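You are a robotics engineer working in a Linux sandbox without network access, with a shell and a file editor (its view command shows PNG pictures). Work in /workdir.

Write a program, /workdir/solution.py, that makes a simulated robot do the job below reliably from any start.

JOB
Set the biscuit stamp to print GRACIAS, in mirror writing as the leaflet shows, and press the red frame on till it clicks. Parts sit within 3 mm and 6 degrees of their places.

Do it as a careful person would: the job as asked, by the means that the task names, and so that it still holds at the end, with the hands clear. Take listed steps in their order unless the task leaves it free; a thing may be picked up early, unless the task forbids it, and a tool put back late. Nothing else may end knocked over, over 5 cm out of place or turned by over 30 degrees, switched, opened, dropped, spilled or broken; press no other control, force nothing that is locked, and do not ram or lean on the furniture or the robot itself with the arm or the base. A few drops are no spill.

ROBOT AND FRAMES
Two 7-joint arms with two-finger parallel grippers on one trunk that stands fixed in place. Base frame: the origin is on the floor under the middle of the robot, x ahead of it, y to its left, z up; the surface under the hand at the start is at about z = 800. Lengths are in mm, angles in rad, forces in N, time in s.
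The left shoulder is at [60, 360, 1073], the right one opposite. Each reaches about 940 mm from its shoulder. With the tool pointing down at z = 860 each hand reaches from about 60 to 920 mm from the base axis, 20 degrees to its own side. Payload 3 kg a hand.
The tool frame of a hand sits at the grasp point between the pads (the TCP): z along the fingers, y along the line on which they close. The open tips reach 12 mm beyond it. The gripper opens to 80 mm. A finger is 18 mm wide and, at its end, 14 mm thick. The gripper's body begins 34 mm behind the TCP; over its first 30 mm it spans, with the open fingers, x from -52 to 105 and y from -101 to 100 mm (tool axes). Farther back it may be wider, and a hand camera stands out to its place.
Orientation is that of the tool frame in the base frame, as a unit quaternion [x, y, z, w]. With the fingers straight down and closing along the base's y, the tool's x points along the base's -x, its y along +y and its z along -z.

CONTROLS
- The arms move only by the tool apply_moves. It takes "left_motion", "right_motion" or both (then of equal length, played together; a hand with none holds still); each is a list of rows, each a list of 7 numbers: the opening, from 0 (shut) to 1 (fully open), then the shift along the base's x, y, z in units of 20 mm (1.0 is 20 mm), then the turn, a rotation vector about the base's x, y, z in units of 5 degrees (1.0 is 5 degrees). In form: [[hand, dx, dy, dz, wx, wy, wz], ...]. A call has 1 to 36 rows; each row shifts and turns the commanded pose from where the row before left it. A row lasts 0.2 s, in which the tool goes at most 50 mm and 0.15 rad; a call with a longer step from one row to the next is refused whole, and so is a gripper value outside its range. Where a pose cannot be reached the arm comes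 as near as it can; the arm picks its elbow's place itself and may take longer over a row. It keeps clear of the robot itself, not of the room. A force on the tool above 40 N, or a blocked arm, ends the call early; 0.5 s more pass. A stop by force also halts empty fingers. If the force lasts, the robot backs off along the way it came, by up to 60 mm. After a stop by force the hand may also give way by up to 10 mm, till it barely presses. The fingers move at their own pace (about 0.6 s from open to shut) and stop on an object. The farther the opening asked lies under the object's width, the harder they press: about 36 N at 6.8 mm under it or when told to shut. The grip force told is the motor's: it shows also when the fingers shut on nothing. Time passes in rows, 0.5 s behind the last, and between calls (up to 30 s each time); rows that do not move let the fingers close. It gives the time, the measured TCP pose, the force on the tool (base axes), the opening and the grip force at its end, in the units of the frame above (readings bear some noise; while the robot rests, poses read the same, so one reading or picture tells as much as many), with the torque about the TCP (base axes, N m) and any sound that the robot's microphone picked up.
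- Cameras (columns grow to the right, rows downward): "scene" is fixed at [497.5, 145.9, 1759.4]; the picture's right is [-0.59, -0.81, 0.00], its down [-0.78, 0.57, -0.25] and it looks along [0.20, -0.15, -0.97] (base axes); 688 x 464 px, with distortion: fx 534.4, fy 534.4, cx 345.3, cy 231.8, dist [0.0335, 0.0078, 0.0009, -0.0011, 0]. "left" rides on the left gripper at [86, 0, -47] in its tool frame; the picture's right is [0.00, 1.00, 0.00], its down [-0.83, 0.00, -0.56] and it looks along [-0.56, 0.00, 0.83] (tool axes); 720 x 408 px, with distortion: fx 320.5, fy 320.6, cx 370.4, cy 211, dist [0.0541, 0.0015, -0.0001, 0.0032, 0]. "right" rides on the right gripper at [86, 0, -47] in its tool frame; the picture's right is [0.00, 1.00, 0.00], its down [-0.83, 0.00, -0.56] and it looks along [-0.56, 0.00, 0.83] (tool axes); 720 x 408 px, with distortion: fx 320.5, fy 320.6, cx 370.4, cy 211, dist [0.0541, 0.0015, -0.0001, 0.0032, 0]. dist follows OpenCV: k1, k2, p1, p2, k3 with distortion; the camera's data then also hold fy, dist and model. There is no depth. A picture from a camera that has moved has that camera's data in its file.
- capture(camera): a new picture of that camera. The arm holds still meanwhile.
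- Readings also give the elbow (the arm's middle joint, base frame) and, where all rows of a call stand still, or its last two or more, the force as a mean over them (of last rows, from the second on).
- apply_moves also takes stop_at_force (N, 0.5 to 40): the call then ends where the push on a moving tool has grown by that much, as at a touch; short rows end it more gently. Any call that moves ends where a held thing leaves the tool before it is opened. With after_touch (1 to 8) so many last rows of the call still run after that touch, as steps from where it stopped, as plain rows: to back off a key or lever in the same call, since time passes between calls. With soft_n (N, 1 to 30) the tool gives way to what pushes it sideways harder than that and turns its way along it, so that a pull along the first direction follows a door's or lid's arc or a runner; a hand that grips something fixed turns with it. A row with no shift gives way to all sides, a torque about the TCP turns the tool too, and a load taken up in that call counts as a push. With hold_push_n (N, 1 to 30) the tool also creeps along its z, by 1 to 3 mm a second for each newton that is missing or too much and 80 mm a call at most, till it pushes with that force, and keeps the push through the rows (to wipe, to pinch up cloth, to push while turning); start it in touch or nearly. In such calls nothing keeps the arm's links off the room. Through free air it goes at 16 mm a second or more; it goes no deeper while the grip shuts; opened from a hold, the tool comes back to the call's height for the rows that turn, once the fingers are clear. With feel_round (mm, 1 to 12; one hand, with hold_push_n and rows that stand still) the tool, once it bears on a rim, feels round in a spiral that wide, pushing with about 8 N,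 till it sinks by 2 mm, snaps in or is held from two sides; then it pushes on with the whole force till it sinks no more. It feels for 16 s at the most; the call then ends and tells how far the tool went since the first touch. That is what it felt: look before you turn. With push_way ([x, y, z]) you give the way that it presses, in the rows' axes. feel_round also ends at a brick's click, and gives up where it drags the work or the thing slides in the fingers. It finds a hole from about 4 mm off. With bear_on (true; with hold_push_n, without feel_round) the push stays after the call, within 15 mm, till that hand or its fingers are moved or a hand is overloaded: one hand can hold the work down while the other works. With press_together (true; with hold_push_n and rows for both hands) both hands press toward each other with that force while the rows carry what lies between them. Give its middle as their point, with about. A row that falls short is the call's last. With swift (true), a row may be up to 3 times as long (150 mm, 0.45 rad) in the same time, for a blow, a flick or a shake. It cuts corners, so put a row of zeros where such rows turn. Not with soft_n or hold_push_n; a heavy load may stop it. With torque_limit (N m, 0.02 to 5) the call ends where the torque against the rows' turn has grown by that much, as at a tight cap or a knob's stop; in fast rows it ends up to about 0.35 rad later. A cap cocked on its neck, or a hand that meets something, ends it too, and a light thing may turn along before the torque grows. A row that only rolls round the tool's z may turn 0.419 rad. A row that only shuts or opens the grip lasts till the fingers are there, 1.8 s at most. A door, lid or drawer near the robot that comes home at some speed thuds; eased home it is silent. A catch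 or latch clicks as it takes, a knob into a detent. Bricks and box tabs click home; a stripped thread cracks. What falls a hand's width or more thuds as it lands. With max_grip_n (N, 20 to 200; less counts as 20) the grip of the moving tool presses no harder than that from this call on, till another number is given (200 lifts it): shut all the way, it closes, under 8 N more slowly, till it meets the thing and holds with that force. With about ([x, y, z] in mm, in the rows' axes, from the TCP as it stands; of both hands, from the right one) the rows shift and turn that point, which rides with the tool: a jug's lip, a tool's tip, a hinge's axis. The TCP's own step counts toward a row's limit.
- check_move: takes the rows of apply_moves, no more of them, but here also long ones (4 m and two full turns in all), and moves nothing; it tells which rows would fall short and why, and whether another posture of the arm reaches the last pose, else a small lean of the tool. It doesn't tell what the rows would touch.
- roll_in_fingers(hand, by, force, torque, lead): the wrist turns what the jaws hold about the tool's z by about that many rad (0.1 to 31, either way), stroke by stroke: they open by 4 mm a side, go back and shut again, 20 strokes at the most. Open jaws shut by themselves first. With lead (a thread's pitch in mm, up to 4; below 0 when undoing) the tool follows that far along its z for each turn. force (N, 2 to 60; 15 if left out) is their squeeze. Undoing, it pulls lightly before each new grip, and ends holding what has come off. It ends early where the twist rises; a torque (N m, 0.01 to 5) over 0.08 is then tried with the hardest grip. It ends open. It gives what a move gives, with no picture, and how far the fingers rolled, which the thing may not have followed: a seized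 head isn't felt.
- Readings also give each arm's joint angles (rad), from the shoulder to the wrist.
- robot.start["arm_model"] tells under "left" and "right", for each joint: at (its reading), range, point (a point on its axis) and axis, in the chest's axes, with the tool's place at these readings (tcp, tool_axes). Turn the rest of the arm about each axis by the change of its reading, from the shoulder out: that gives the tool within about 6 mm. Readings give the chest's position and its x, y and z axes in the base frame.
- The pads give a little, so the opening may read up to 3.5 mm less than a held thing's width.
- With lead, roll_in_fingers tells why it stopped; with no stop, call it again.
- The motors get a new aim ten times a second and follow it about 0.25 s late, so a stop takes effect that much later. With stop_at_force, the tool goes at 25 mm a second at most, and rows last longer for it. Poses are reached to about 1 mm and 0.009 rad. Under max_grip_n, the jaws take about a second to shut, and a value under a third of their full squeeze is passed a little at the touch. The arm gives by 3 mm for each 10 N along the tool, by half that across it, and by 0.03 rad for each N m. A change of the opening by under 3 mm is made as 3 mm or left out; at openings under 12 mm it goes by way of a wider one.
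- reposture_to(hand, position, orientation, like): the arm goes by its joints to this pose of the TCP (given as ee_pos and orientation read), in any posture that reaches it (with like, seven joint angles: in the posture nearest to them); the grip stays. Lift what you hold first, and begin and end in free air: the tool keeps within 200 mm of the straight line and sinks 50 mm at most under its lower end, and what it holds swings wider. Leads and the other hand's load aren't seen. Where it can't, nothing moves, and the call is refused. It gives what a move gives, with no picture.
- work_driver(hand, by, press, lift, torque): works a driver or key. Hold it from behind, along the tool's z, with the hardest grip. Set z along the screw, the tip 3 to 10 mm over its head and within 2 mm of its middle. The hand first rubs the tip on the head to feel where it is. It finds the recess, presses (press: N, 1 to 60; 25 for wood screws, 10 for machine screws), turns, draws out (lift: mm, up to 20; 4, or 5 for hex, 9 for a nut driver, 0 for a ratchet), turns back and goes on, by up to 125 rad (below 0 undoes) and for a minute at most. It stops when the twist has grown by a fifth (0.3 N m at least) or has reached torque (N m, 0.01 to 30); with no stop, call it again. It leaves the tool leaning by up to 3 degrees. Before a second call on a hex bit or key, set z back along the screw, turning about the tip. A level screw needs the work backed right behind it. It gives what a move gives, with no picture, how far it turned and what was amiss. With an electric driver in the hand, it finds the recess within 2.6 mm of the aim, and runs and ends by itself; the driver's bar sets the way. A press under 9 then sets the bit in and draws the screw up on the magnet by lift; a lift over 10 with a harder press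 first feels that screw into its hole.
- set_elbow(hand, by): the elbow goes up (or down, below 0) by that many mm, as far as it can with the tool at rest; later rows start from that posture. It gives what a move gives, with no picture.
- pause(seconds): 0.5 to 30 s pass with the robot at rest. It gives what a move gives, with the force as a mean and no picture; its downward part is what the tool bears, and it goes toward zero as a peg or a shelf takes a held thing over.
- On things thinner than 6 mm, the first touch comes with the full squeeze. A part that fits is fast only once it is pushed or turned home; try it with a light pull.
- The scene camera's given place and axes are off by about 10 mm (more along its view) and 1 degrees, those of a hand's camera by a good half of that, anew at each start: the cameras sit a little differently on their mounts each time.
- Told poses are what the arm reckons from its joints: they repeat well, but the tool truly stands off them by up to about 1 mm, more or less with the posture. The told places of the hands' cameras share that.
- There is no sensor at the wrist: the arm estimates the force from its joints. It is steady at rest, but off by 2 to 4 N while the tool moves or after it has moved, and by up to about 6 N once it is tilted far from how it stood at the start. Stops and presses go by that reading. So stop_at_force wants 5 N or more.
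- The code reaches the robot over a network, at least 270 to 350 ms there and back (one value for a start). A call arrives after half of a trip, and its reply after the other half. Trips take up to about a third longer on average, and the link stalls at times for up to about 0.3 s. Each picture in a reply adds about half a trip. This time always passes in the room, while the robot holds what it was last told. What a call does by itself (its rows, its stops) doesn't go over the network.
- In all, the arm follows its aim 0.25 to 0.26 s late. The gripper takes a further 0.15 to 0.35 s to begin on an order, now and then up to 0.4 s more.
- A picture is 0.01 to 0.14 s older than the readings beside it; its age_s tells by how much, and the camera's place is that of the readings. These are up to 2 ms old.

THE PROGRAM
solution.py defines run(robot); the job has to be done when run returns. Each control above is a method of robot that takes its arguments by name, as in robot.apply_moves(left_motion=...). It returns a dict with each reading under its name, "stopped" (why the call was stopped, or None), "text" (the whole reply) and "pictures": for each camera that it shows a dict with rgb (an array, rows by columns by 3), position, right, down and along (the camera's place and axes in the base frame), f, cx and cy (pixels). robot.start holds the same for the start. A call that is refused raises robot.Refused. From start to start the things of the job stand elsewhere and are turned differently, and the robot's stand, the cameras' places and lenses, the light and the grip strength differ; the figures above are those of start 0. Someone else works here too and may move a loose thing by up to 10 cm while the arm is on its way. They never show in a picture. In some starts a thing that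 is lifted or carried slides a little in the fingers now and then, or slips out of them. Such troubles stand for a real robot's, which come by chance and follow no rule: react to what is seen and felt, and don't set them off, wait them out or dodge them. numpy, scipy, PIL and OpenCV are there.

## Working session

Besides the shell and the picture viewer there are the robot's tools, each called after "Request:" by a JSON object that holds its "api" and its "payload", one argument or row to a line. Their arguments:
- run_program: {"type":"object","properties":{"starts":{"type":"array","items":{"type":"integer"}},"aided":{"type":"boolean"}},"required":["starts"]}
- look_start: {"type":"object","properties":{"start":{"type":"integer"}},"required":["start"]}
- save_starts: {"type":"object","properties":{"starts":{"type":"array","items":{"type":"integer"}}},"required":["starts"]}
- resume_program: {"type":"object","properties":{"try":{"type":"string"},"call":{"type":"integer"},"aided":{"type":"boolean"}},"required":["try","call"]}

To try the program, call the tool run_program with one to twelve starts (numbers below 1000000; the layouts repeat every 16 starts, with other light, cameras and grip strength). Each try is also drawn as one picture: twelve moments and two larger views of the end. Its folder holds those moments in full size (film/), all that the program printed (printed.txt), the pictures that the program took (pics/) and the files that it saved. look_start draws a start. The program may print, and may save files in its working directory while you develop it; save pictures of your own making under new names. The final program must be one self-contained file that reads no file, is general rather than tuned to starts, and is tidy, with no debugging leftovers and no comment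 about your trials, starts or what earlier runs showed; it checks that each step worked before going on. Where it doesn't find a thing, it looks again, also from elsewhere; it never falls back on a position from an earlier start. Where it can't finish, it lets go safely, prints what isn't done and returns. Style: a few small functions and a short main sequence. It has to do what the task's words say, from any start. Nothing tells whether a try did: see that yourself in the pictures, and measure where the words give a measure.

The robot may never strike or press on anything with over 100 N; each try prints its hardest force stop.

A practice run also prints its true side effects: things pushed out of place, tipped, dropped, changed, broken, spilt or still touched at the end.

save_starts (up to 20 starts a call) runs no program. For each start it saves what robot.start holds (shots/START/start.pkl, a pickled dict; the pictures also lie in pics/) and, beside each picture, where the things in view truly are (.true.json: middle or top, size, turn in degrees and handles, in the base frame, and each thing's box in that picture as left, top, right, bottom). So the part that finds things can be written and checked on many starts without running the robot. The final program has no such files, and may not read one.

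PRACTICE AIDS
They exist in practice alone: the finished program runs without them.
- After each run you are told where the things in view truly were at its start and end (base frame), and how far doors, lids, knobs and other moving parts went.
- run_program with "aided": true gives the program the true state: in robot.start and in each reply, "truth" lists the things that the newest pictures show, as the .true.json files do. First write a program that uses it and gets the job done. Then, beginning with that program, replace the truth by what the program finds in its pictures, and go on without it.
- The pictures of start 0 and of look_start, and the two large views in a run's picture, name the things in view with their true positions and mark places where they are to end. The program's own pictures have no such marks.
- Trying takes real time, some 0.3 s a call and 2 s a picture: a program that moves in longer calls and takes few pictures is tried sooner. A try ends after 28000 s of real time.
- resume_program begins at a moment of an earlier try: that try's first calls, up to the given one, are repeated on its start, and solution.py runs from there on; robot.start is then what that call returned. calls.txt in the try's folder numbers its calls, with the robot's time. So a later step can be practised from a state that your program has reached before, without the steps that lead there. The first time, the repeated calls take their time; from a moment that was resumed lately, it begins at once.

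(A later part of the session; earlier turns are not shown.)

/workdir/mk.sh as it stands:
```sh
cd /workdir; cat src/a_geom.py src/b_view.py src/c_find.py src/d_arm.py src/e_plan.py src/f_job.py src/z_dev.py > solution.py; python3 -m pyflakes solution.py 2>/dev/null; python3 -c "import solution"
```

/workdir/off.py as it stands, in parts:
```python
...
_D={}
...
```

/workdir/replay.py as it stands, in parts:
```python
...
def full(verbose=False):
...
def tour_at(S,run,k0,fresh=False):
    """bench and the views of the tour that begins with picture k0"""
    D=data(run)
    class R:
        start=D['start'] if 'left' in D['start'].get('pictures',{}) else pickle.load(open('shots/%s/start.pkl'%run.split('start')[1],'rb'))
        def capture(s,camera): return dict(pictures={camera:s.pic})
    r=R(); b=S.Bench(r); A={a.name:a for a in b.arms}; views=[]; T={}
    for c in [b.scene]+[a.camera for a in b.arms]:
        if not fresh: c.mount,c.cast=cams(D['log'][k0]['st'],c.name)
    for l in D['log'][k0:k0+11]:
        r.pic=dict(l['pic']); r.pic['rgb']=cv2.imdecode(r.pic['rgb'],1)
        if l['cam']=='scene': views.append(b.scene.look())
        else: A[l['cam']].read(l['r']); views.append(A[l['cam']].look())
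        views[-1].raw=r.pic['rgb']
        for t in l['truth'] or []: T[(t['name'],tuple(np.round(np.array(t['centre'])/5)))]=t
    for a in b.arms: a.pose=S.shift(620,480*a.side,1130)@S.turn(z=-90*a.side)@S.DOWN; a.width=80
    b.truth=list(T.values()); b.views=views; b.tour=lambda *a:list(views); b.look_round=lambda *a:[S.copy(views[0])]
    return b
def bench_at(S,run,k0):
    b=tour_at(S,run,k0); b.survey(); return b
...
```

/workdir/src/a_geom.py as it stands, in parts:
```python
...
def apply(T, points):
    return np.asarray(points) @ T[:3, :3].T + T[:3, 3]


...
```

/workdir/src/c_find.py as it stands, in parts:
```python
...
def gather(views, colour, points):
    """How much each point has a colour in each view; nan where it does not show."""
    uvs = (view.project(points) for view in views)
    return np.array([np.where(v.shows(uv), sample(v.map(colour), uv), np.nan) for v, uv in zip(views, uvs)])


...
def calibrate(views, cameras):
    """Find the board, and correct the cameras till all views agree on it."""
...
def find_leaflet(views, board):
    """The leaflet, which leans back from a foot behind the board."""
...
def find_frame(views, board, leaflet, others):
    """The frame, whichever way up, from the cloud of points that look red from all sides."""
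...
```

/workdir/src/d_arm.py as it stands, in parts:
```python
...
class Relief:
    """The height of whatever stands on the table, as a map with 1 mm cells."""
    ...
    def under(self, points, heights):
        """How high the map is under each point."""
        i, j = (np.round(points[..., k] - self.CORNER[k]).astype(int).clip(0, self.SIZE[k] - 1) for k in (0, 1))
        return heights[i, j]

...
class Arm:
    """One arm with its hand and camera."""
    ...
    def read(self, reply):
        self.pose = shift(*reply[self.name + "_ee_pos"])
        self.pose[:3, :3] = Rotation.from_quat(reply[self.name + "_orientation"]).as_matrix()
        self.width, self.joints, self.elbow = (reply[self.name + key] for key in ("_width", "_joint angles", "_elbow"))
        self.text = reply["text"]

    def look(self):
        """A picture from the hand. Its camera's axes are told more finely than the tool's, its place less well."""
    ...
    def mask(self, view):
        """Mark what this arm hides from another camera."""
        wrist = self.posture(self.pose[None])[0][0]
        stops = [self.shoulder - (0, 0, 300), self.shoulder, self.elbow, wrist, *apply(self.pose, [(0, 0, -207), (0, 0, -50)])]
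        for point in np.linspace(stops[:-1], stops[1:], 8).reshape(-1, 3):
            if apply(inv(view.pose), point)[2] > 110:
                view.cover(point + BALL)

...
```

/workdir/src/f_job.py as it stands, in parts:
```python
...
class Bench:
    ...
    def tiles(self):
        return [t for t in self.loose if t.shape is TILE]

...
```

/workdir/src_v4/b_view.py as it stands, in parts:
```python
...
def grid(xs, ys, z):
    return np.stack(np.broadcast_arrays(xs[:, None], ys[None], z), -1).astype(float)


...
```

Request:
{"api": "run_program", "payload": {
  "starts": [16,102,106,116,121,152,108],
  "aided": true
}}

```text
start 16: the program ran to its end; ended at 196 s after 66 calls; force stops 0; side effects: none; picture: runs/032_start16/film.png
truly, at the start (base frame, mm): stamp block middle [766.0, -18.0, 831.0], turned -89.0 degrees; letter g tile middle [681.0, -268.0, 812.0], turned -39.0 degrees; letter r tile middle [674.0, 102.0, 824.0], turned 56.0 degrees; letter a tile middle [700.0, -296.0, 812.0], turned -95.0 degrees; letter c tile middle [811.0, 113.0, 824.0], turned -89.0 degrees; letter i tile middle [792.0, -190.0, 824.0], turned -89.0 degrees; letter a tile middle [592.0, 28.0, 824.0], turned 69.0 degrees; letter s tile middle [648.0, -125.0, 824.0], turned -7.0 degrees; stamp frame middle [533.0, 171.0, 816.0], turned 37.0 degrees; letter p tile middle [689.0, -209.0, 824.0], turned 93.0 degrees; small green board middle [706.0, -19.0, 806.0], turned -89.0 degrees; dough ball middle [747.0, -305.0, 820.0]; letter u tile middle [678.0, 171.0, 824.0], turned -87.0 degrees; wooden biscuit press middle [615.0, 455.0, 843.0], turned 90.0 degrees; dough ball middle [753.0, -382.0, 820.0]; white thread middle [664.0, -408.0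, 801.0]
truly, at the end (base frame, mm): stamp block middle [766.0, -18.0, 831.0], turned -89.0 degrees; letter g tile middle [681.0, -268.0, 812.0], turned -39.0 degrees; letter r tile middle [674.0, 102.0, 824.0], turned 56.0 degrees; letter a tile middle [700.0, -296.0, 812.0], turned -95.0 degrees; letter c tile middle [811.0, 113.0, 824.0], turned -89.0 degrees; letter i tile middle [792.0, -190.0, 824.0], turned -89.0 degrees; letter a tile middle [592.0, 28.0, 824.0], turned 69.0 degrees; letter s tile middle [648.0, -125.0, 824.0], turned -7.0 degrees; stamp frame middle [533.0, 171.0, 816.0], turned 37.0 degrees; dough ball middle [734.0, -515.0, 818.0]; white thread middle [664.0, -408.0, 801.0]; dough ball middle [778.0, -465.0, 819.0]; dough ball middle [753.0, -382.0, 820.0]; dough ball middle [799.0, -540.0, 820.0]; dough ball middle [774.0, -629.0, 819.0]; dough ball middle [747.0, -305.0, 820.0]

start 102: the program ran to its end; ended at 166 s after 58 calls; force stops 0; side effects: none; picture: runs/032_start102/film.png
truly, at the start (base frame, mm): stamp block middle [530.0, 70.0, 831.0], turned 90.0 degrees; letter g tile middle [495.0, 254.0, 824.0], turned -1.0 degrees; letter r tile middle [475.0, -13.0, 824.0], turned 153.0 degrees; letter a tile middle [627.0, 326.0, 812.0], turned -113.0 degrees; letter c tile middle [723.0, -91.0, 824.0], turned -53.0 degrees; letter i tile middle [676.0, 337.0, 812.0], turned -5.0 degrees; letter a tile middle [495.0, -141.0, 824.0], turned 77.0 degrees; letter s tile middle [476.0, 320.0, 809.0], turned -146.0 degrees; stamp frame middle [758.0, 197.0, 810.0], turned 87.0 degrees; letter p tile middle [610.0, 260.0, 824.0], turned -88.0 degrees; dough ball middle [553.0, 355.0, 820.0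]; dough ball middle [547.0, 433.0, 820.0]; weighing scale middle [412.0, -350.0, 858.0], turned -90.0 degrees; letter u tile middle [615.0, -120.0, 824.0], turned 93.0 degrees; small green board middle [590.0, 70.0, 806.0], turned 90.0 degrees; white thread middle [636.0, 458.0, 801.0]
truly, at the end (base frame, mm): stamp block middle [530.0, 70.0, 831.0], turned 90.0 degrees; letter g tile middle [495.0, 254.0, 824.0], turned -1.0 degrees; letter r tile middle [475.0, -13.0, 824.0], turned 153.0 degrees; letter a tile middle [627.0, 326.0, 812.0], turned -113.0 degrees; letter c tile middle [723.0, -91.0, 824.0], turned -53.0 degrees; letter i tile middle [676.0, 337.0, 812.0], turned -5.0 degrees; letter a tile middle [495.0, -141.0, 824.0], turned 77.0 degrees; letter s tile middle [476.0, 320.0, 809.0], turned -146.0 degrees; stamp frame middle [758.0, 197.0, 810.0], turned 87.0 degrees; wooden biscuit press middle [685.0, -405.0, 843.0], turned -90.0 degrees; dough ball middle [547.0, 433.0, 820.0]; dough ball middle [566.0, 565.0, 818.0]; dough ball middle [522.0, 515.0, 819.0]; dough ball middle [553.0, 355.0, 820.0]; dough ball middle [478.0, 443.0, 817.0]; dough ball middle [501.0, 591.0, 820.0]

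start 106: the program ran to its end; ended at 161 s after 56 calls; force stops 0; side effects: none; picture: runs/032_start106/film.png
truly, at the start (base frame, mm): stamp block middle [501.0, -108.0, 830.0], turned 163.0 degrees; letter g tile middle [743.0, -305.0, 824.0], turned -54.0 degrees; letter r tile middle [590.0, 78.0, 824.0], turned -136.0 degrees; letter a tile middle [694.0, -355.0, 816.0], turned -1.0 degrees; letter c tile middle [665.0, 27.0, 824.0], turned -37.0 degrees; letter i tile middle [702.0, -311.0, 824.0], turned -175.0 degrees; letter a tile middle [629.0, -13.0, 824.0], turned 94.0 degrees; letter s tile middle [582.0, -380.0, 812.0], turned -77.0 degrees; stamp frame middle [519.0, -251.0, 822.0], turned 43.0 degrees; letter p tile middle [640.0, -310.0, 824.0], turned 92.0 degrees; letter u tile middle [635.0, 70.0, 824.0], turned -87.0 degrees; wooden biscuit press middle [565.0, 355.0, 843.0], turned 90.0 degrees; small green board middle [660.0, -120.0, 806.0], turned -90.0 degrees; dough ball middle [697.0, -405.0, 820.0]; letter e tile middle [720.0, 15.0, 824.0], turned -91.0 degrees; white thread middle [614.0, -508.0, 801.0]
truly, at the end (base frame, mm): stamp block middle [501.0, -108.0, 830.0], turned 163.0 degrees; letter g tile middle [743.0, -305.0, 824.0], turned -54.0 degrees; letter r tile middle [590.0, 78.0, 824.0], turned -136.0 degrees; letter a tile middle [694.0, -355.0, 816.0], turned -1.0 degrees; letter c tile middle [665.0, 27.0, 824.0], turned -37.0 degrees; letter i tile middle [702.0, -311.0, 824.0], turned -175.0 degrees; letter a tile middle [629.0, -13.0, 824.0], turned 94.0 degrees; letter s tile middle [582.0, -380.0, 812.0], turned -77.0 degrees; stamp frame middle [519.0, -251.0, 822.0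], turned 43.0 degrees; dough ball middle [703.0, -482.0, 820.0]; dough ball middle [697.0, -405.0, 820.0]; white thread middle [614.0, -508.0, 801.0]; wooden biscuit press middle [565.0, 355.0, 843.0], turned 90.0 degrees; dough ball middle [728.0, -565.0, 819.0]; dough ball middle [684.0, -615.0, 818.0]; dough ball middle [772.0, -493.0, 817.0]

start 116: the program ran to its end; ended at 161 s after 54 calls; force stops 0; side effects: none; picture: runs/032_start116/film.png
truly, at the start (base frame, mm): stamp block middle [720.0, -20.0, 831.0], turned -90.0 degrees; letter g tile middle [728.0, -238.0, 824.0], turned -176.0 degrees; letter r tile middle [763.0, 113.0, 824.0], turned 95.0 degrees; letter a tile middle [576.0, -122.0, 824.0], turned -36.0 degrees; letter c tile middle [656.0, 58.0, 824.0], turned 60.0 degrees; letter i tile middle [779.0, -253.0, 818.0], turned 27.0 degrees; letter a tile middle [758.0, 168.0, 824.0], turned 13.0 degrees; letter s tile middle [602.0, -309.0, 812.0], turned 27.0 degrees; stamp frame middle [563.0, -30.0, 822.0], turned 29.0 degrees; letter p tile middle [640.0, -210.0, 824.0], turned 92.0 degrees; small green board middle [660.0, -20.0, 806.0], turned -90.0 degrees; dough ball middle [697.0, -305.0, 820.0]; letter u tile middle [635.0, 170.0, 824.0], turned -87.0 degrees; dough ball middle [703.0, -382.0, 820.0]; letter e tile middle [720.0, 115.0, 824.0], turned -91.0 degrees; white thread middle [614.0, -408.0, 801.0]
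truly, at the end (base frame, mm): stamp block middle [720.0, -20.0, 831.0], turned -90.0 degrees; letter g tile middle [728.0, -238.0, 824.0], turned -176.0 degrees; letter r tile middle [763.0, 113.0, 824.0], turned 95.0 degrees; letter a tile middle [576.0, -122.0, 824.0], turned -36.0 degrees; letter c tile middle [656.0, 58.0, 824.0], turned 60.0 degrees; letter i tile middle [779.0, -253.0, 818.0], turned 27.0 degrees; letter a tile middle [758.0, 168.0, 824.0], turned 13.0 degrees; letter s tile middle [602.0, -309.0, 812.0], turned 27.0 degrees; stamp frame middle [563.0, -30.0, 822.0], turned 29.0 degrees; wooden biscuit press middle [565.0, 455.0, 843.0], turned 90.0 degrees; dough ball middle [684.0, -515.0, 818.0]; dough ball middle [728.0, -465.0, 819.0]; dough ball middle [703.0, -382.0, 820.0]; white thread middle [614.0, -408.0, 801.0]; dough ball middle [749.0, -540.0, 820.0]; weighing scale middle [838.0, 400.0, 858.0], turned 90.0 degrees

start 121: the program ran to its end; ended at 162 s after 57 calls; force stops 0; side effects: none; picture: runs/032_start121/film.png
truly, at the start (base frame, mm): stamp block middle [770.0, -70.0, 831.0], turned -90.0 degrees; letter g tile middle [630.0, -338.0, 812.0], turned 72.0 degrees; letter r tile middle [623.0, -26.0, 824.0], turned 32.0 degrees; letter a tile middle [680.0, -321.0, 812.0], turned 146.0 degrees; letter c tile middle [803.0, 113.0, 824.0], turned -28.0 degrees; letter i tile middle [797.0, -260.0, 824.0], turned -172.0 degrees; letter a tile middle [816.0, 64.0, 824.0], turned 135.0 degrees; letter s tile middle [686.0, -141.0, 824.0], turned -2.0 degrees; stamp frame middle [557.0, -7.0, 817.0], turned 90.0 degrees; letter p tile middle [690.0, -260.0, 824.0], turned 92.0 degrees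; dough ball middle [747.0, -355.0, 820.0]; wooden biscuit press middle [615.0, 405.0, 843.0], turned 90.0 degrees; small green board middle [710.0, -70.0, 806.0], turned -90.0 degrees; white thread middle [664.0, -458.0, 801.0]; dough ball middle [753.0, -432.0, 820.0]; letter u tile middle [685.0, 120.0, 824.0], turned -87.0 degrees
truly, at the end (base frame, mm): stamp block middle [770.0, -70.0, 831.0], turned -90.0 degrees; letter g tile middle [630.0, -338.0, 812.0], turned 72.0 degrees; letter r tile middle [623.0, -26.0, 824.0], turned 32.0 degrees; letter a tile middle [680.0, -321.0, 812.0], turned 146.0 degrees; letter c tile middle [803.0, 113.0, 824.0], turned -28.0 degrees; letter i tile middle [797.0, -260.0, 824.0], turned -172.0 degrees; letter a tile middle [816.0, 64.0, 824.0], turned 135.0 degrees; letter s tile middle [686.0, -141.0, 824.0], turned -2.0 degrees; stamp frame middle [557.0, -7.0, 817.0], turned 90.0 degrees; wooden biscuit press middle [615.0, 405.0, 843.0], turned 90.0 degrees; white thread middle [664.0, -458.0, 801.0]; dough ball middle [753.0, -432.0, 820.0]; dough ball middle [734.0, -565.0, 818.0]; dough ball middle [778.0, -515.0, 819.0]; dough ball middle [747.0, -355.0, 820.0]; dough ball middle [799.0, -590.0, 820.0]

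start 152: the program ran to its end; ended at 332 s after 95 calls; force stops 0; side effects: none; picture: runs/032_start152/film.png
truly, at the start (base frame, mm): stamp block middle [720.0, -120.0, 831.0], turned -90.0 degrees; letter g tile middle [622.0, -238.0, 824.0], turned 61.0 degrees; letter r tile middle [606.0, -92.0, 824.0], turned -36.0 degrees; letter a tile middle [656.0, -367.0, 809.0], turned 143.0 degrees; letter c tile middle [769.0, 1.0, 824.0], turned 77.0 degrees; letter i tile middle [815.0, -280.0, 813.0], turned 97.0 degrees; letter a tile middle [677.0, 55.0, 824.0], turned -2.0 degrees; letter s tile middle [609.0, -179.0, 824.0], turned -3.0 degrees; stamp frame middle [487.0, -11.0, 817.0], turned -65.0 degrees; letter u tile middle [635.0, 70.0, 824.0], turned -87.0 degrees; wooden biscuit press middle [565.0, 355.0, 843.0], turned 90.0 degrees; letter p tile middle [640.0, -310.0, 824.0], turned 92.0 degrees; letter e tile middle [720.0, 15.0, 824.0], turned -91.0 degrees; weighing scale middle [838.0, 300.0, 858.0], turned 90.0 degrees; dough ball middle [697.0, -405.0, 820.0]; small green board middle [660.0, -120.0, 806.0], turned -90.0 degrees
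truly, at the end (base frame, mm): stamp block middle [720.0, -120.0, 831.0], turned -90.0 degrees; letter g tile middle [622.0, -238.0, 824.0], turned 61.0 degrees; letter r tile middle [606.0, -92.0, 824.0], turned -36.0 degrees; letter a tile middle [656.0, -367.0, 809.0], turned 143.0 degrees; letter c tile middle [769.0, 1.0, 824.0], turned 77.0 degrees; letter i tile middle [815.0, -280.0, 813.0], turned 97.0 degrees; letter a tile middle [677.0, 55.0, 824.0], turned -2.0 degrees; letter s tile middle [609.0, -179.0, 824.0], turned -3.0 degrees; stamp frame middle [487.0, -11.0, 817.0], turned -65.0 degrees; dough ball middle [703.0, -483.0, 820.0]; dough ball middle [697.0, -405.0, 820.0]; white thread middle [614.0, -508.0, 801.0]; wooden biscuit press middle [565.0, 355.0, 843.0], turned 90.0 degrees; dough ball middle [728.0, -565.0, 819.0]; dough ball middle [772.0, -493.0, 817.0]; letter p tile middle [640.0, -310.0, 824.0], turned 92.0 degrees

start 108: the program ran to its end; ended at 173 s after 58 calls; force stops 0; side effects: none; picture: runs/032_start108/film.png
truly, at the start (base frame, mm): stamp block middle [526.0, 62.0, 831.0], turned 76.0 degrees; letter g tile middle [653.0, 355.0, 812.0], turned 10.0 degrees; letter r tile middle [714.0, 50.0, 824.0], turned 9.0 degrees; letter a tile middle [491.0, 217.0, 824.0], turned -42.0 degrees; letter c tile middle [667.0, -121.0, 824.0], turned 126.0 degrees; letter i tile middle [653.0, 196.0, 824.0], turned -180.0 degrees; letter a tile middle [462.0, -138.0, 824.0], turned 119.0 degrees; letter s tile middle [649.0, 314.0, 812.0], turned 70.0 degrees; stamp frame middle [761.0, 142.0, 819.0], turned 31.0 degrees; letter u tile middle [615.0, -120.0, 824.0], turned 93.0 degrees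; letter e tile middle [530.0, -65.0, 824.0], turned 89.0 degrees; letter p tile middle [610.0, 260.0, 824.0], turned -88.0 degrees; weighing scale middle [412.0, -350.0, 858.0], turned -90.0 degrees; dough ball middle [553.0, 355.0, 820.0]; stamp leaflet middle [325.0, 60.0, 933.0], turned 90.0 degrees; small green board middle [590.0, 70.0, 806.0], turned 90.0 degrees
truly, at the end (base frame, mm): stamp block middle [526.0, 62.0, 831.0], turned 76.0 degrees; letter g tile middle [653.0, 355.0, 812.0], turned 10.0 degrees; letter r tile middle [714.0, 50.0, 824.0], turned 9.0 degrees; letter a tile middle [491.0, 217.0, 824.0], turned -42.0 degrees; letter c tile middle [667.0, -121.0, 824.0], turned 126.0 degrees; letter i tile middle [653.0, 196.0, 824.0], turned -180.0 degrees; letter a tile middle [462.0, -138.0, 824.0], turned 119.0 degrees; letter s tile middle [649.0, 314.0, 812.0], turned 70.0 degrees; stamp frame middle [761.0, 142.0, 819.0], turned 31.0 degrees; wooden biscuit press middle [685.0, -405.0, 843.0], turned -90.0 degrees; dough ball middle [547.0, 433.0, 820.0]; dough ball middle [566.0, 565.0, 818.0]; dough ball middle [522.0, 515.0, 819.0]; dough ball middle [553.0, 355.0, 820.0]; dough ball middle [478.0, 443.0, 817.0]; dough ball middle [501.0, 591.0, 820.0]
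```

```bash
cd /workdir; sh mk.sh; for n in 16 102 106 116 121 152 108; do echo == $n; cut -c1-150 runs/032_start$n/notes.txt; done; export OMP_NUM_THREADS=1 OPENBLAS_NUM_THREADS=1
python3 - <<'E'
import re
s=open('/workdir/replay.py').read()
s=s.replace("""    for l in D['log'][k0:k0+11]:""","""    new=int(run[:3])>28
    for l in D['log'][k0:k0+11+2*new]:""").replace("""        if l['cam']=='scene': views.append(b.scene.look())""","""        if l['cam']=='scene':
            views.append(b.scene.look())
            for a in b.arms: a.read(l['r']); a.mask(views[0])""")
open('/workdir/replay.py','w').write(s)
E
cat > t52.py <<'E'
from replay import *
import sys
S=full(); ims=[]
for run in sys.argv[1:]:
    b=tour_at(S,run,0)
    for v in b.views[:3]: ims.append(cv2.resize(np.uint8(v.raw*(0.45+0.55*v.open[...,None])),(400,240)))
    off._D.clear()
cv2.imwrite('v/a.png',np.concatenate([np.concatenate(ims[i:i+3],1) for i in range(0,len(ims),3)])[...,::-1])
E
rm -f v/a.png; python3 t52.py 032_start16 032_start116 032_start121 032_start152
```

```text
== 16
30/12 72s survey block 0.72 [0.1 60.3 38.6 0.1 0.0 0.0]
30/12 72s survey frame 0.81 [-189.9 -169.0 -5.1 -9.6 -18.5 124.7]
30/12 72s   spot [276.0 -10.0 3.0] 0.77 A [277.3 -9.3 -2.0] 1.60
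30/12 72s   spot [251.0 -27.0 3.0] 0.83 G [248.5 -28.0 -1.6] 1.21
30/12 72s   spot [172.0 84.0 14.9] 0.84 I [172.2 84.1 9.8] 1.75
30/12 72s   spot [189.0 -20.0 15.0] 0.76 P [190.0 -19.8 10.7] 0.65
30/12 72s SURVEY AGIPECAURS ()
56/25 153s survey block 0.72 [0.1 60.3 38.5 -0.2 0.1 0.0]
56/25 153s survey frame 0.76 [-189.7 -169.1 -5.3 -9.6 -18.4 124.8]
56/25 153s   spot [189.0 -20.0 14.9] 0.85 P [190.2 -19.9 10.6] 1.53
56/25 153s CLOSER [279.0 -10.0 2.6]
66/29 196s   spot [278.0 -10.0 2.7] 0.78 A [276.9 -9.9 -1.6] 1.64
66/29 196s SURVEY EUCARSIPGA ()
== 102
29/12 76s survey block 0.81 [0.4 60.2 38.7 -0.2 -0.0 0.0]
29/12 76s survey frame 0.81 [127.6 -167.4 -12.2 0.1 -0.7 177.5]
29/12 76s   spot [248.0 114.0 2.5] 0.89 S [249.8 114.6 -3.8] 88.73
29/12 76s   spot [204.0 207.0 2.6] 0.62
29/12 76s SURVEY SAPIGCREAU ()
58/25 166s survey block 0.80 [0.3 60.4 38.5 -0.2 0.0 0.0]
58/25 166s survey frame 0.81 [127.4 -167.7 -12.1 0.1 0.2 177.6]
58/25 166s   spot [249.0 115.0 2.6] 0.90 S [249.7 114.6 -3.7] 89.33
58/25 166s   spot [-218.0 219.0 3.4] 0.62
58/25 166s SURVEY SIPACEURGA ()
== 106
30/12 75s survey block 0.74 [-12.2 -160.8 36.9 5.1 -3.8 73.3]
30/12 75s survey frame 0.77 [130.8 -140.0 0.2 4.4 -10.3 132.0]
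30/12 75s   spot [233.0 35.0 2.7] 0.93 A [234.8 34.2 3.2] 33.42
30/12 75s SURVEY GPAICSAERU ()
56/25 161s survey block 0.70 [-12.1 -160.7 36.8 5.5 -3.6 73.4]
56/25 161s survey frame 0.79 [131.0 -140.0 0.2 4.5 -10.3 132.0]
56/25 161s   spot [235.0 35.0 2.7] 0.93 A [234.8 34.1 3.3] 33.74
56/25 161s   spot [203.0 205.0 2.6] 0.62
56/25 161s   spot [-78.7 -231.3 39.8] 0.62
56/25 161s SURVEY APIGSCREAU ()
== 116
29/12 72s survey block 0.73 [-0.1 60.2 39.0 -0.3 0.1 0.1]
29/12 72s survey frame 0.76 [10.0 -96.8 0.4 -0.3 0.1 118.7]
29/12 72s   spot [233.0 121.0 2.4] 0.86 I [232.5 120.0 4.3] 34.50
29/12 72s   spot [-190.0 101.1 14.6] 0.82 A [-187.9 98.0 10.5] 0.59
29/12 72s SURVEY CPGSAIRUEA ()
54/25 161s survey block 0.75 [-0.2 60.1 38.9 0.0 0.1 0.0]
54/25 161s survey frame 0.74 [10.0 -96.9 0.6 -0.1 0.0 118.6]
54/25 161s   spot [288.0 -58.0 3.1] 0.80 S [289.2 -57.6 -1.6] 0.94
54/25 161s   spot [235.0 122.0 2.5] 0.84 I [232.7 119.7 4.7] 34.76
54/25 161s SURVEY PSGCARIEUA ()
== 121
30/12 77s survey block 0.68 [0.1 60.4 38.9 -0.6 0.0 0.0]
30/12 77s survey frame 0.63 [-63.4 -149.0 -3.2 22.5 0.1 -0.3]
30/12 77s   spot [70.0 -24.0 15.2] 0.82 S [71.1 -23.8 11.4] 1.48
30/12 77s   spot [-183.0 94.0 14.5] 0.77 C [-182.4 93.3 10.7] 0.35
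30/12 77s SURVEY GPAIRESACU ()
57/25 161s survey block 0.71 [-0.1 60.1 39.0 -0.3 0.0 0.0]
57/25 161s survey frame 0.73 [-63.0 -149.4 -3.4 21.5 -0.1 -0.2]
57/25 161s   spot [-136.0 62.0 14.9] 0.84 E [-134.3 60.2 10.8] 1.46
57/25 161s   spot [-184.0 94.0 14.9] 0.82 C [-182.5 93.2 10.1] 0.67
57/25 161s   spot [205.0 208.0 2.8] 0.62
57/25 161s SURVEY GPAIRESACU ()
== 152
30/12 75s survey block 0.76 [-0.2 60.1 38.8 0.1 0.3 180.0]
30/12 75s survey frame 0.84 [-109.6 -172.1 -4.3 7.5 -1.8 25.1]
30/12 75s   spot [246.0 -4.0 3.0] 0.82 None [246.2 -4.1 -3.1] 88.67
30/12 75s   spot [159.0 150.0 2.5] 0.78 None [160.2 153.8 0.5] 89.97
30/12 75s CLOSER [247.0 -4.0 2.8]
39/16 129s   spot [247.0 -4.0 2.9] 0.82 None [246.4 -4.3 -3.2] 89.21
39/16 129s CLOSER [161.0 151.0 2.5]
49/20 163s   spot [160.0 152.0 2.5] 0.90 I [160.3 153.9 0.5] 90.12
49/20 163s SURVEY PRCSAEUG?I ()
76/33 242s survey block 0.78 [0.2 60.0 38.8 0.1 0.1 180.0]
76/33 242s survey frame 0.84 [-109.4 -172.0 -4.2 7.4 -1.9 25.0]
76/33 242s   spot [246.0 -4.0 2.8] 0.73 None [246.2 -4.4 -3.0] 88.95
76/33 242s   spot [160.0 153.0 2.5] 0.77 None [160.2 153.4 0.9] 90.16
76/33 242s   spot [204.0 203.0 2.3] 0.62
76/33 242s CLOSER [246.0 -4.0 2.8]
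86/37 301s   spot [246.0 -5.0 2.9] 0.81 None [246.4 -4.5 -3.1] 89.19
86/37 301s CLOSER [161.0 153.0 2.7]
95/41 332s   spot [161.0 153.0 2.7] 0.89 I [160.4 153.7 0.8] 90.09
95/41 332s SURVEY PSCREAUG?I ()
== 108
29/12 75s survey block 0.81 [-8.1 64.2 38.7 -0.0 0.7 165.8]
29/12 75s survey frame 0.82 [72.0 -169.7 -2.6 3.5 -6.5 120.8]
29/12 75s   spot [202.0 198.0 2.5] 0.62
29/12 75s   spot [-214.0 219.0 2.5] 0.62
29/12 75s SURVEY SAGIAPERCU ()
58/25 172s survey block 0.82 [-8.1 64.2 38.7 -0.0 0.2 165.8]
58/25 172s survey frame 0.87 [72.0 -169.9 -2.7 3.4 -6.5 120.7]
58/25 172s SURVEY PSGARIACEU ()
```

View /workdir/v/a.png

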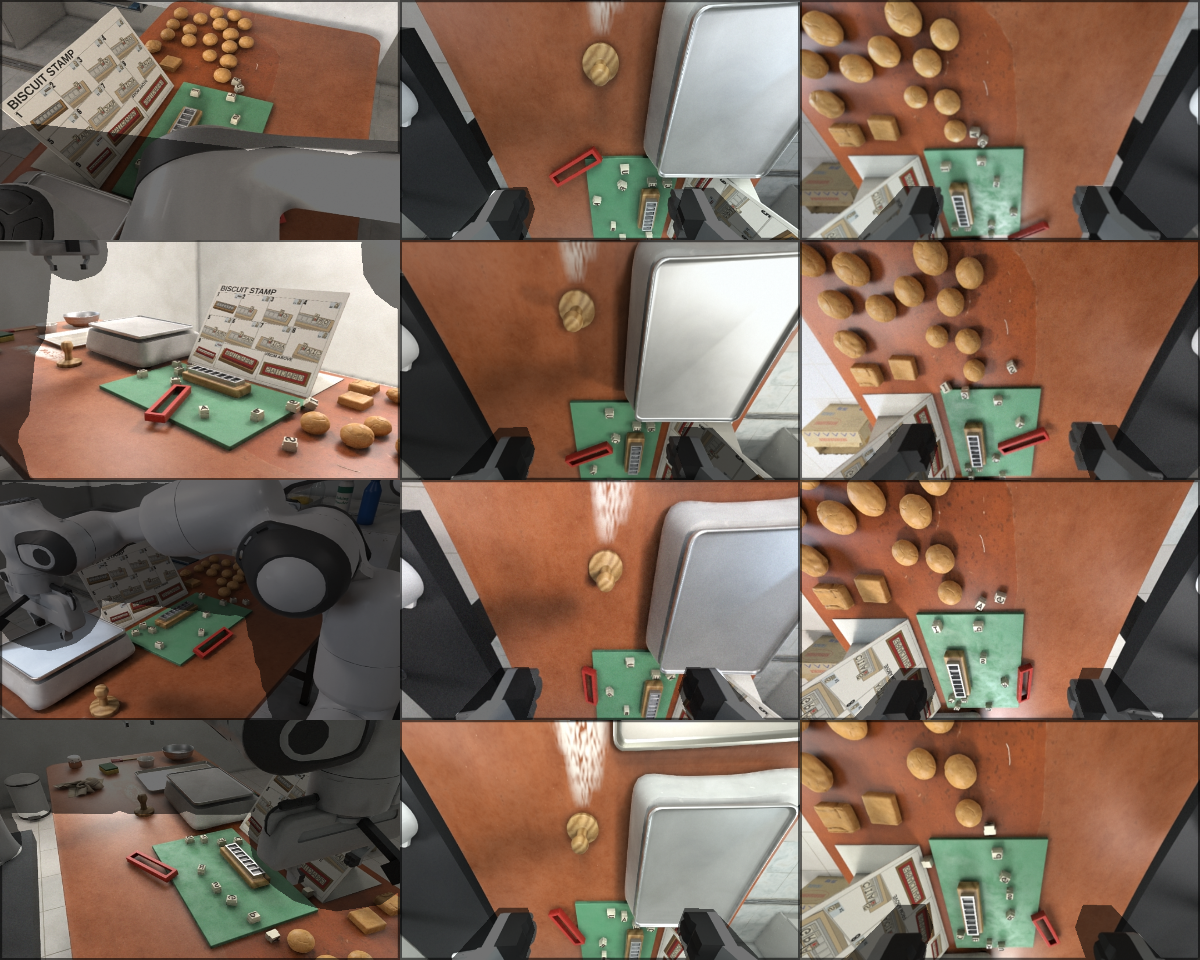

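```bash
cd /workdir; export OMP_NUM_THREADS=1 OPENBLAS_NUM_THREADS=1
cat > t53.py <<'E'
from replay import *
S=full(); out=[]
for run in ('032_start16','032_start102','032_start116','032_start108'):
    b=bench_at(S,run,0); g=S.Relief(b.ground.heights)
    P=S.apply(b.board.pose,S.grid(np.arange(-700,700),np.arange(-500,500),0)); out.append((g.under(P,g.heights),S.inv(b.board.pose)@b.leaflet.pose)); off._D.clear()
    print([(t.letter,S.apply(S.inv(b.board.pose),t.place).round()) for t in b.tiles() if t.letter in 'UPE'], b.board.place)
pickle.dump(out,open('grounds.pkl','wb'))
cv2.imwrite('v/a.png',np.concatenate([np.concatenate([cv2.resize(cv2.applyColorMap(np.uint8(np.clip((h-800)*2,0,255)),cv2.COLORMAP_JET).transpose(1,0,2)[::-1],(630,450)) for h,_ in out[i:i+2]],1) for i in (0,2)]))
E
rm -f v/a.png; python3 t53.py
```

```text
[('P', array([190., -20.,  -1.])), ('E', array([-135.,   60.,   -0.])), ('U', array([-190.,  -25.,   -0.]))] [705.69 -18.58 811.89]
[('P', array([191., -20.,  -1.])), ('E', array([-135.,   60.,   -1.])), ('U', array([-190.,  -25.,   -0.]))] [590.4   69.85 812.42]
[('P', array([191., -20.,  -1.])), ('U', array([-190.,  -25.,   -0.])), ('E', array([-135.,   60.,   -1.]))] [660.05 -20.46 811.55]
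[('P', array([191., -20.,  -0.])), ('E', array([-135.,   60.,   -0.])), ('U', array([-190.,  -25.,   -0.]))] [590.07  69.68 812.36]
```

View /workdir/v/a.png

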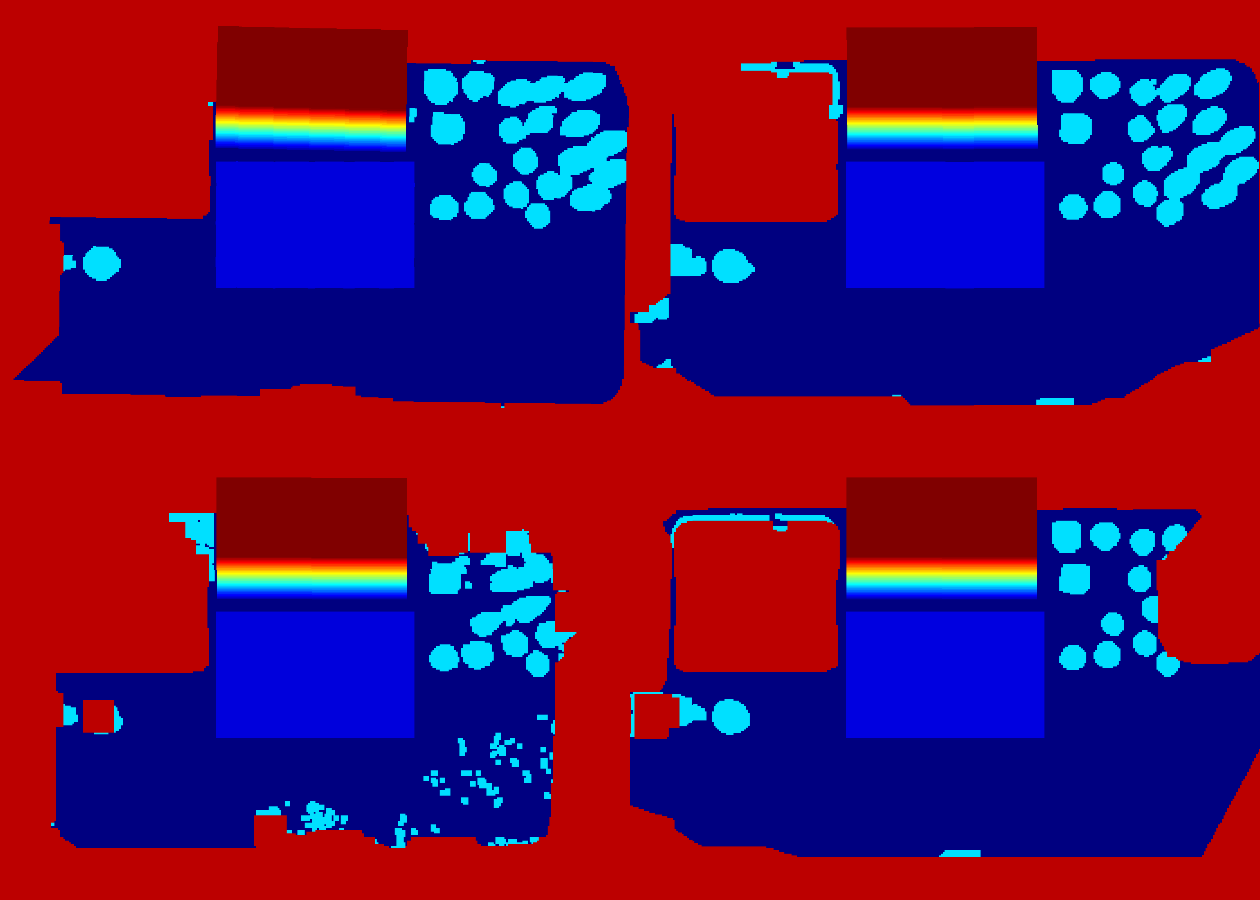

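```bash
cd /workdir; export OMP_NUM_THREADS=1 OPENBLAS_NUM_THREADS=1; cat > t54.py <<'E'
from replay import *
import sys
S=full()
for run in sys.argv[1:]:
    b=tour_at(S,run,0); V=b.views; C=[b.scene]+[a.camera for a in b.arms]; board=S.calibrate(V,C)
    lf=S.find_leaflet(V,board); fr,_=S.find_frame(V,board,lf,[board,lf])
    P=S.apply(board.pose,S.grid(np.arange(-300,500,6),np.arange(-330,-230,6),-12)); P2=S.apply(board.pose,S.grid(np.arange(280,500,6),np.arange(-330,-100,6),-12))
    top=S.apply(fr.pose,S.grid(np.arange(-75,75,3),np.array([-17.,17]),19.3)); s=run[4:]
    for c in C:
        own=[v for v in V if v.camera is c]; f=lambda v:v.warmth-v.camera.cast[0]
        w=np.r_[S.gather(own,f,P).ravel(),S.gather(own,f,P2).ravel()]; r=S.gather(own,f,top)
        s+=' | %s cast %.2f T%s F%s'%(c.name[0],c.cast[0],np.nanpercentile(w,(2,50,98)).round(2),np.nanpercentile(r,(10,50)).round(2))
    print(s); off._D.clear()
E
python3 t54.py 032_start{16,102,106,116,121,152,108} 028_start{19,20,25,26,29,30} 2>&1 | grep -v Warn
```

```text
  return _nanquantile_unchecked(
start16 | s cast 0.06 T[-0.06  0.21  0.26] F[nan nan] | l cast -0.01 T[0.09 0.23 0.91] F[0.34 0.92] | r cast 0.04 T[0.16 0.2  0.26] F[0.25 0.45]
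start102 | s cast -0.01 T[0.26 0.27 0.3 ] F[0.98 1.01] | l cast 0.03 T[-0.04  0.21  0.25] F[0.48 0.82] | r cast 0.03 T[0.15 0.2  0.24] F[0.8  0.84]
start106 | s cast 0.11 T[0.06 0.11 0.16] F[0.3  0.38] | l cast 0.01 T[-0.02  0.21  0.27] F[0.73 0.81] | r cast 0.09 T[-0.08  0.17  0.23] F[0.67 0.8 ]
start116 | s cast 0.16 T[0.02 0.06 0.12] F[0.43 0.47] | l cast 0.05 T[0.17 0.2  0.22] F[0.67 0.91] | r cast 0.09 T[-0.05  0.16  0.21] F[0.5  0.75]
start121 | s cast 0.04 T[0.24 0.26 0.28] F[0.84 0.91] | l cast 0.05 T[0.12 0.22 0.26] F[0.77 0.88] | r cast 0.10 T[0.12 0.16 0.22] F[0.5  0.72]
start152 | s cast 0.14 T[0.02 0.1  0.14] F[0.29 0.34] | l cast 0.00 T[0.1  0.21 0.26] F[0.68 0.81] | r cast 0.05 T[0.09 0.18 0.25] F[0.64 0.73]
start108 | s cast 0.03 T[0.22 0.25 0.29] F[0.88 0.91] | l cast 0.11 T[0.11 0.19 0.74] F[0.45 0.64] | r cast 0.08 T[0.14 0.2  0.73] F[0.7 0.8]
start19 | s cast 0.04 T[0.2  0.24 0.28] F[0.83 0.86] | l cast 0.03 T[0.1  0.19 0.25] F[0.7  0.91] | r cast 0.07 T[0.14 0.2  0.25] F[0.55 0.84]
start20 | s cast 0.01 T[0.23 0.25 0.29] F[0.92 0.94] | l cast 0.04 T[0.07 0.16 0.26] F[0.8 0.9] | r cast 0.05 T[-0.06  0.21  0.25] F[0.63 0.86]
start25 | s cast 0.01 T[0.21 0.23 0.26] F[0.84 0.87] | l cast 0.04 T[-0.04  0.17  0.23] F[0.72 0.88] | r cast 0.03 T[0.1  0.18 0.22] F[0.64 0.85]
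start26 | s cast 0.06 T[0.22 0.24 0.27] F[0.87 0.91] | l cast 0.01 T[0.13 0.2  0.25] F[0.72 0.84] | r cast 0.09 T[-0.1   0.17  0.22] F[0.75 0.9 ]
start29 | s cast 0.04 T[0.21 0.25 0.33] F[0.88 0.92] | l cast 0.02 T[-0.03  0.24  0.92] F[0.82 0.94] | r cast -0.00 T[-0.01  0.26  0.95] F[0.8  0.89]
start30 | s cast 0.05 T[0.24 0.26 0.3 ] F[0.83 0.86] | l cast 0.04 T[-0.04  0.2   0.9 ] F[0.34 0.44] | r cast 0.06 T[-0.03  0.22  0.67] F[0.77 0.89]
```

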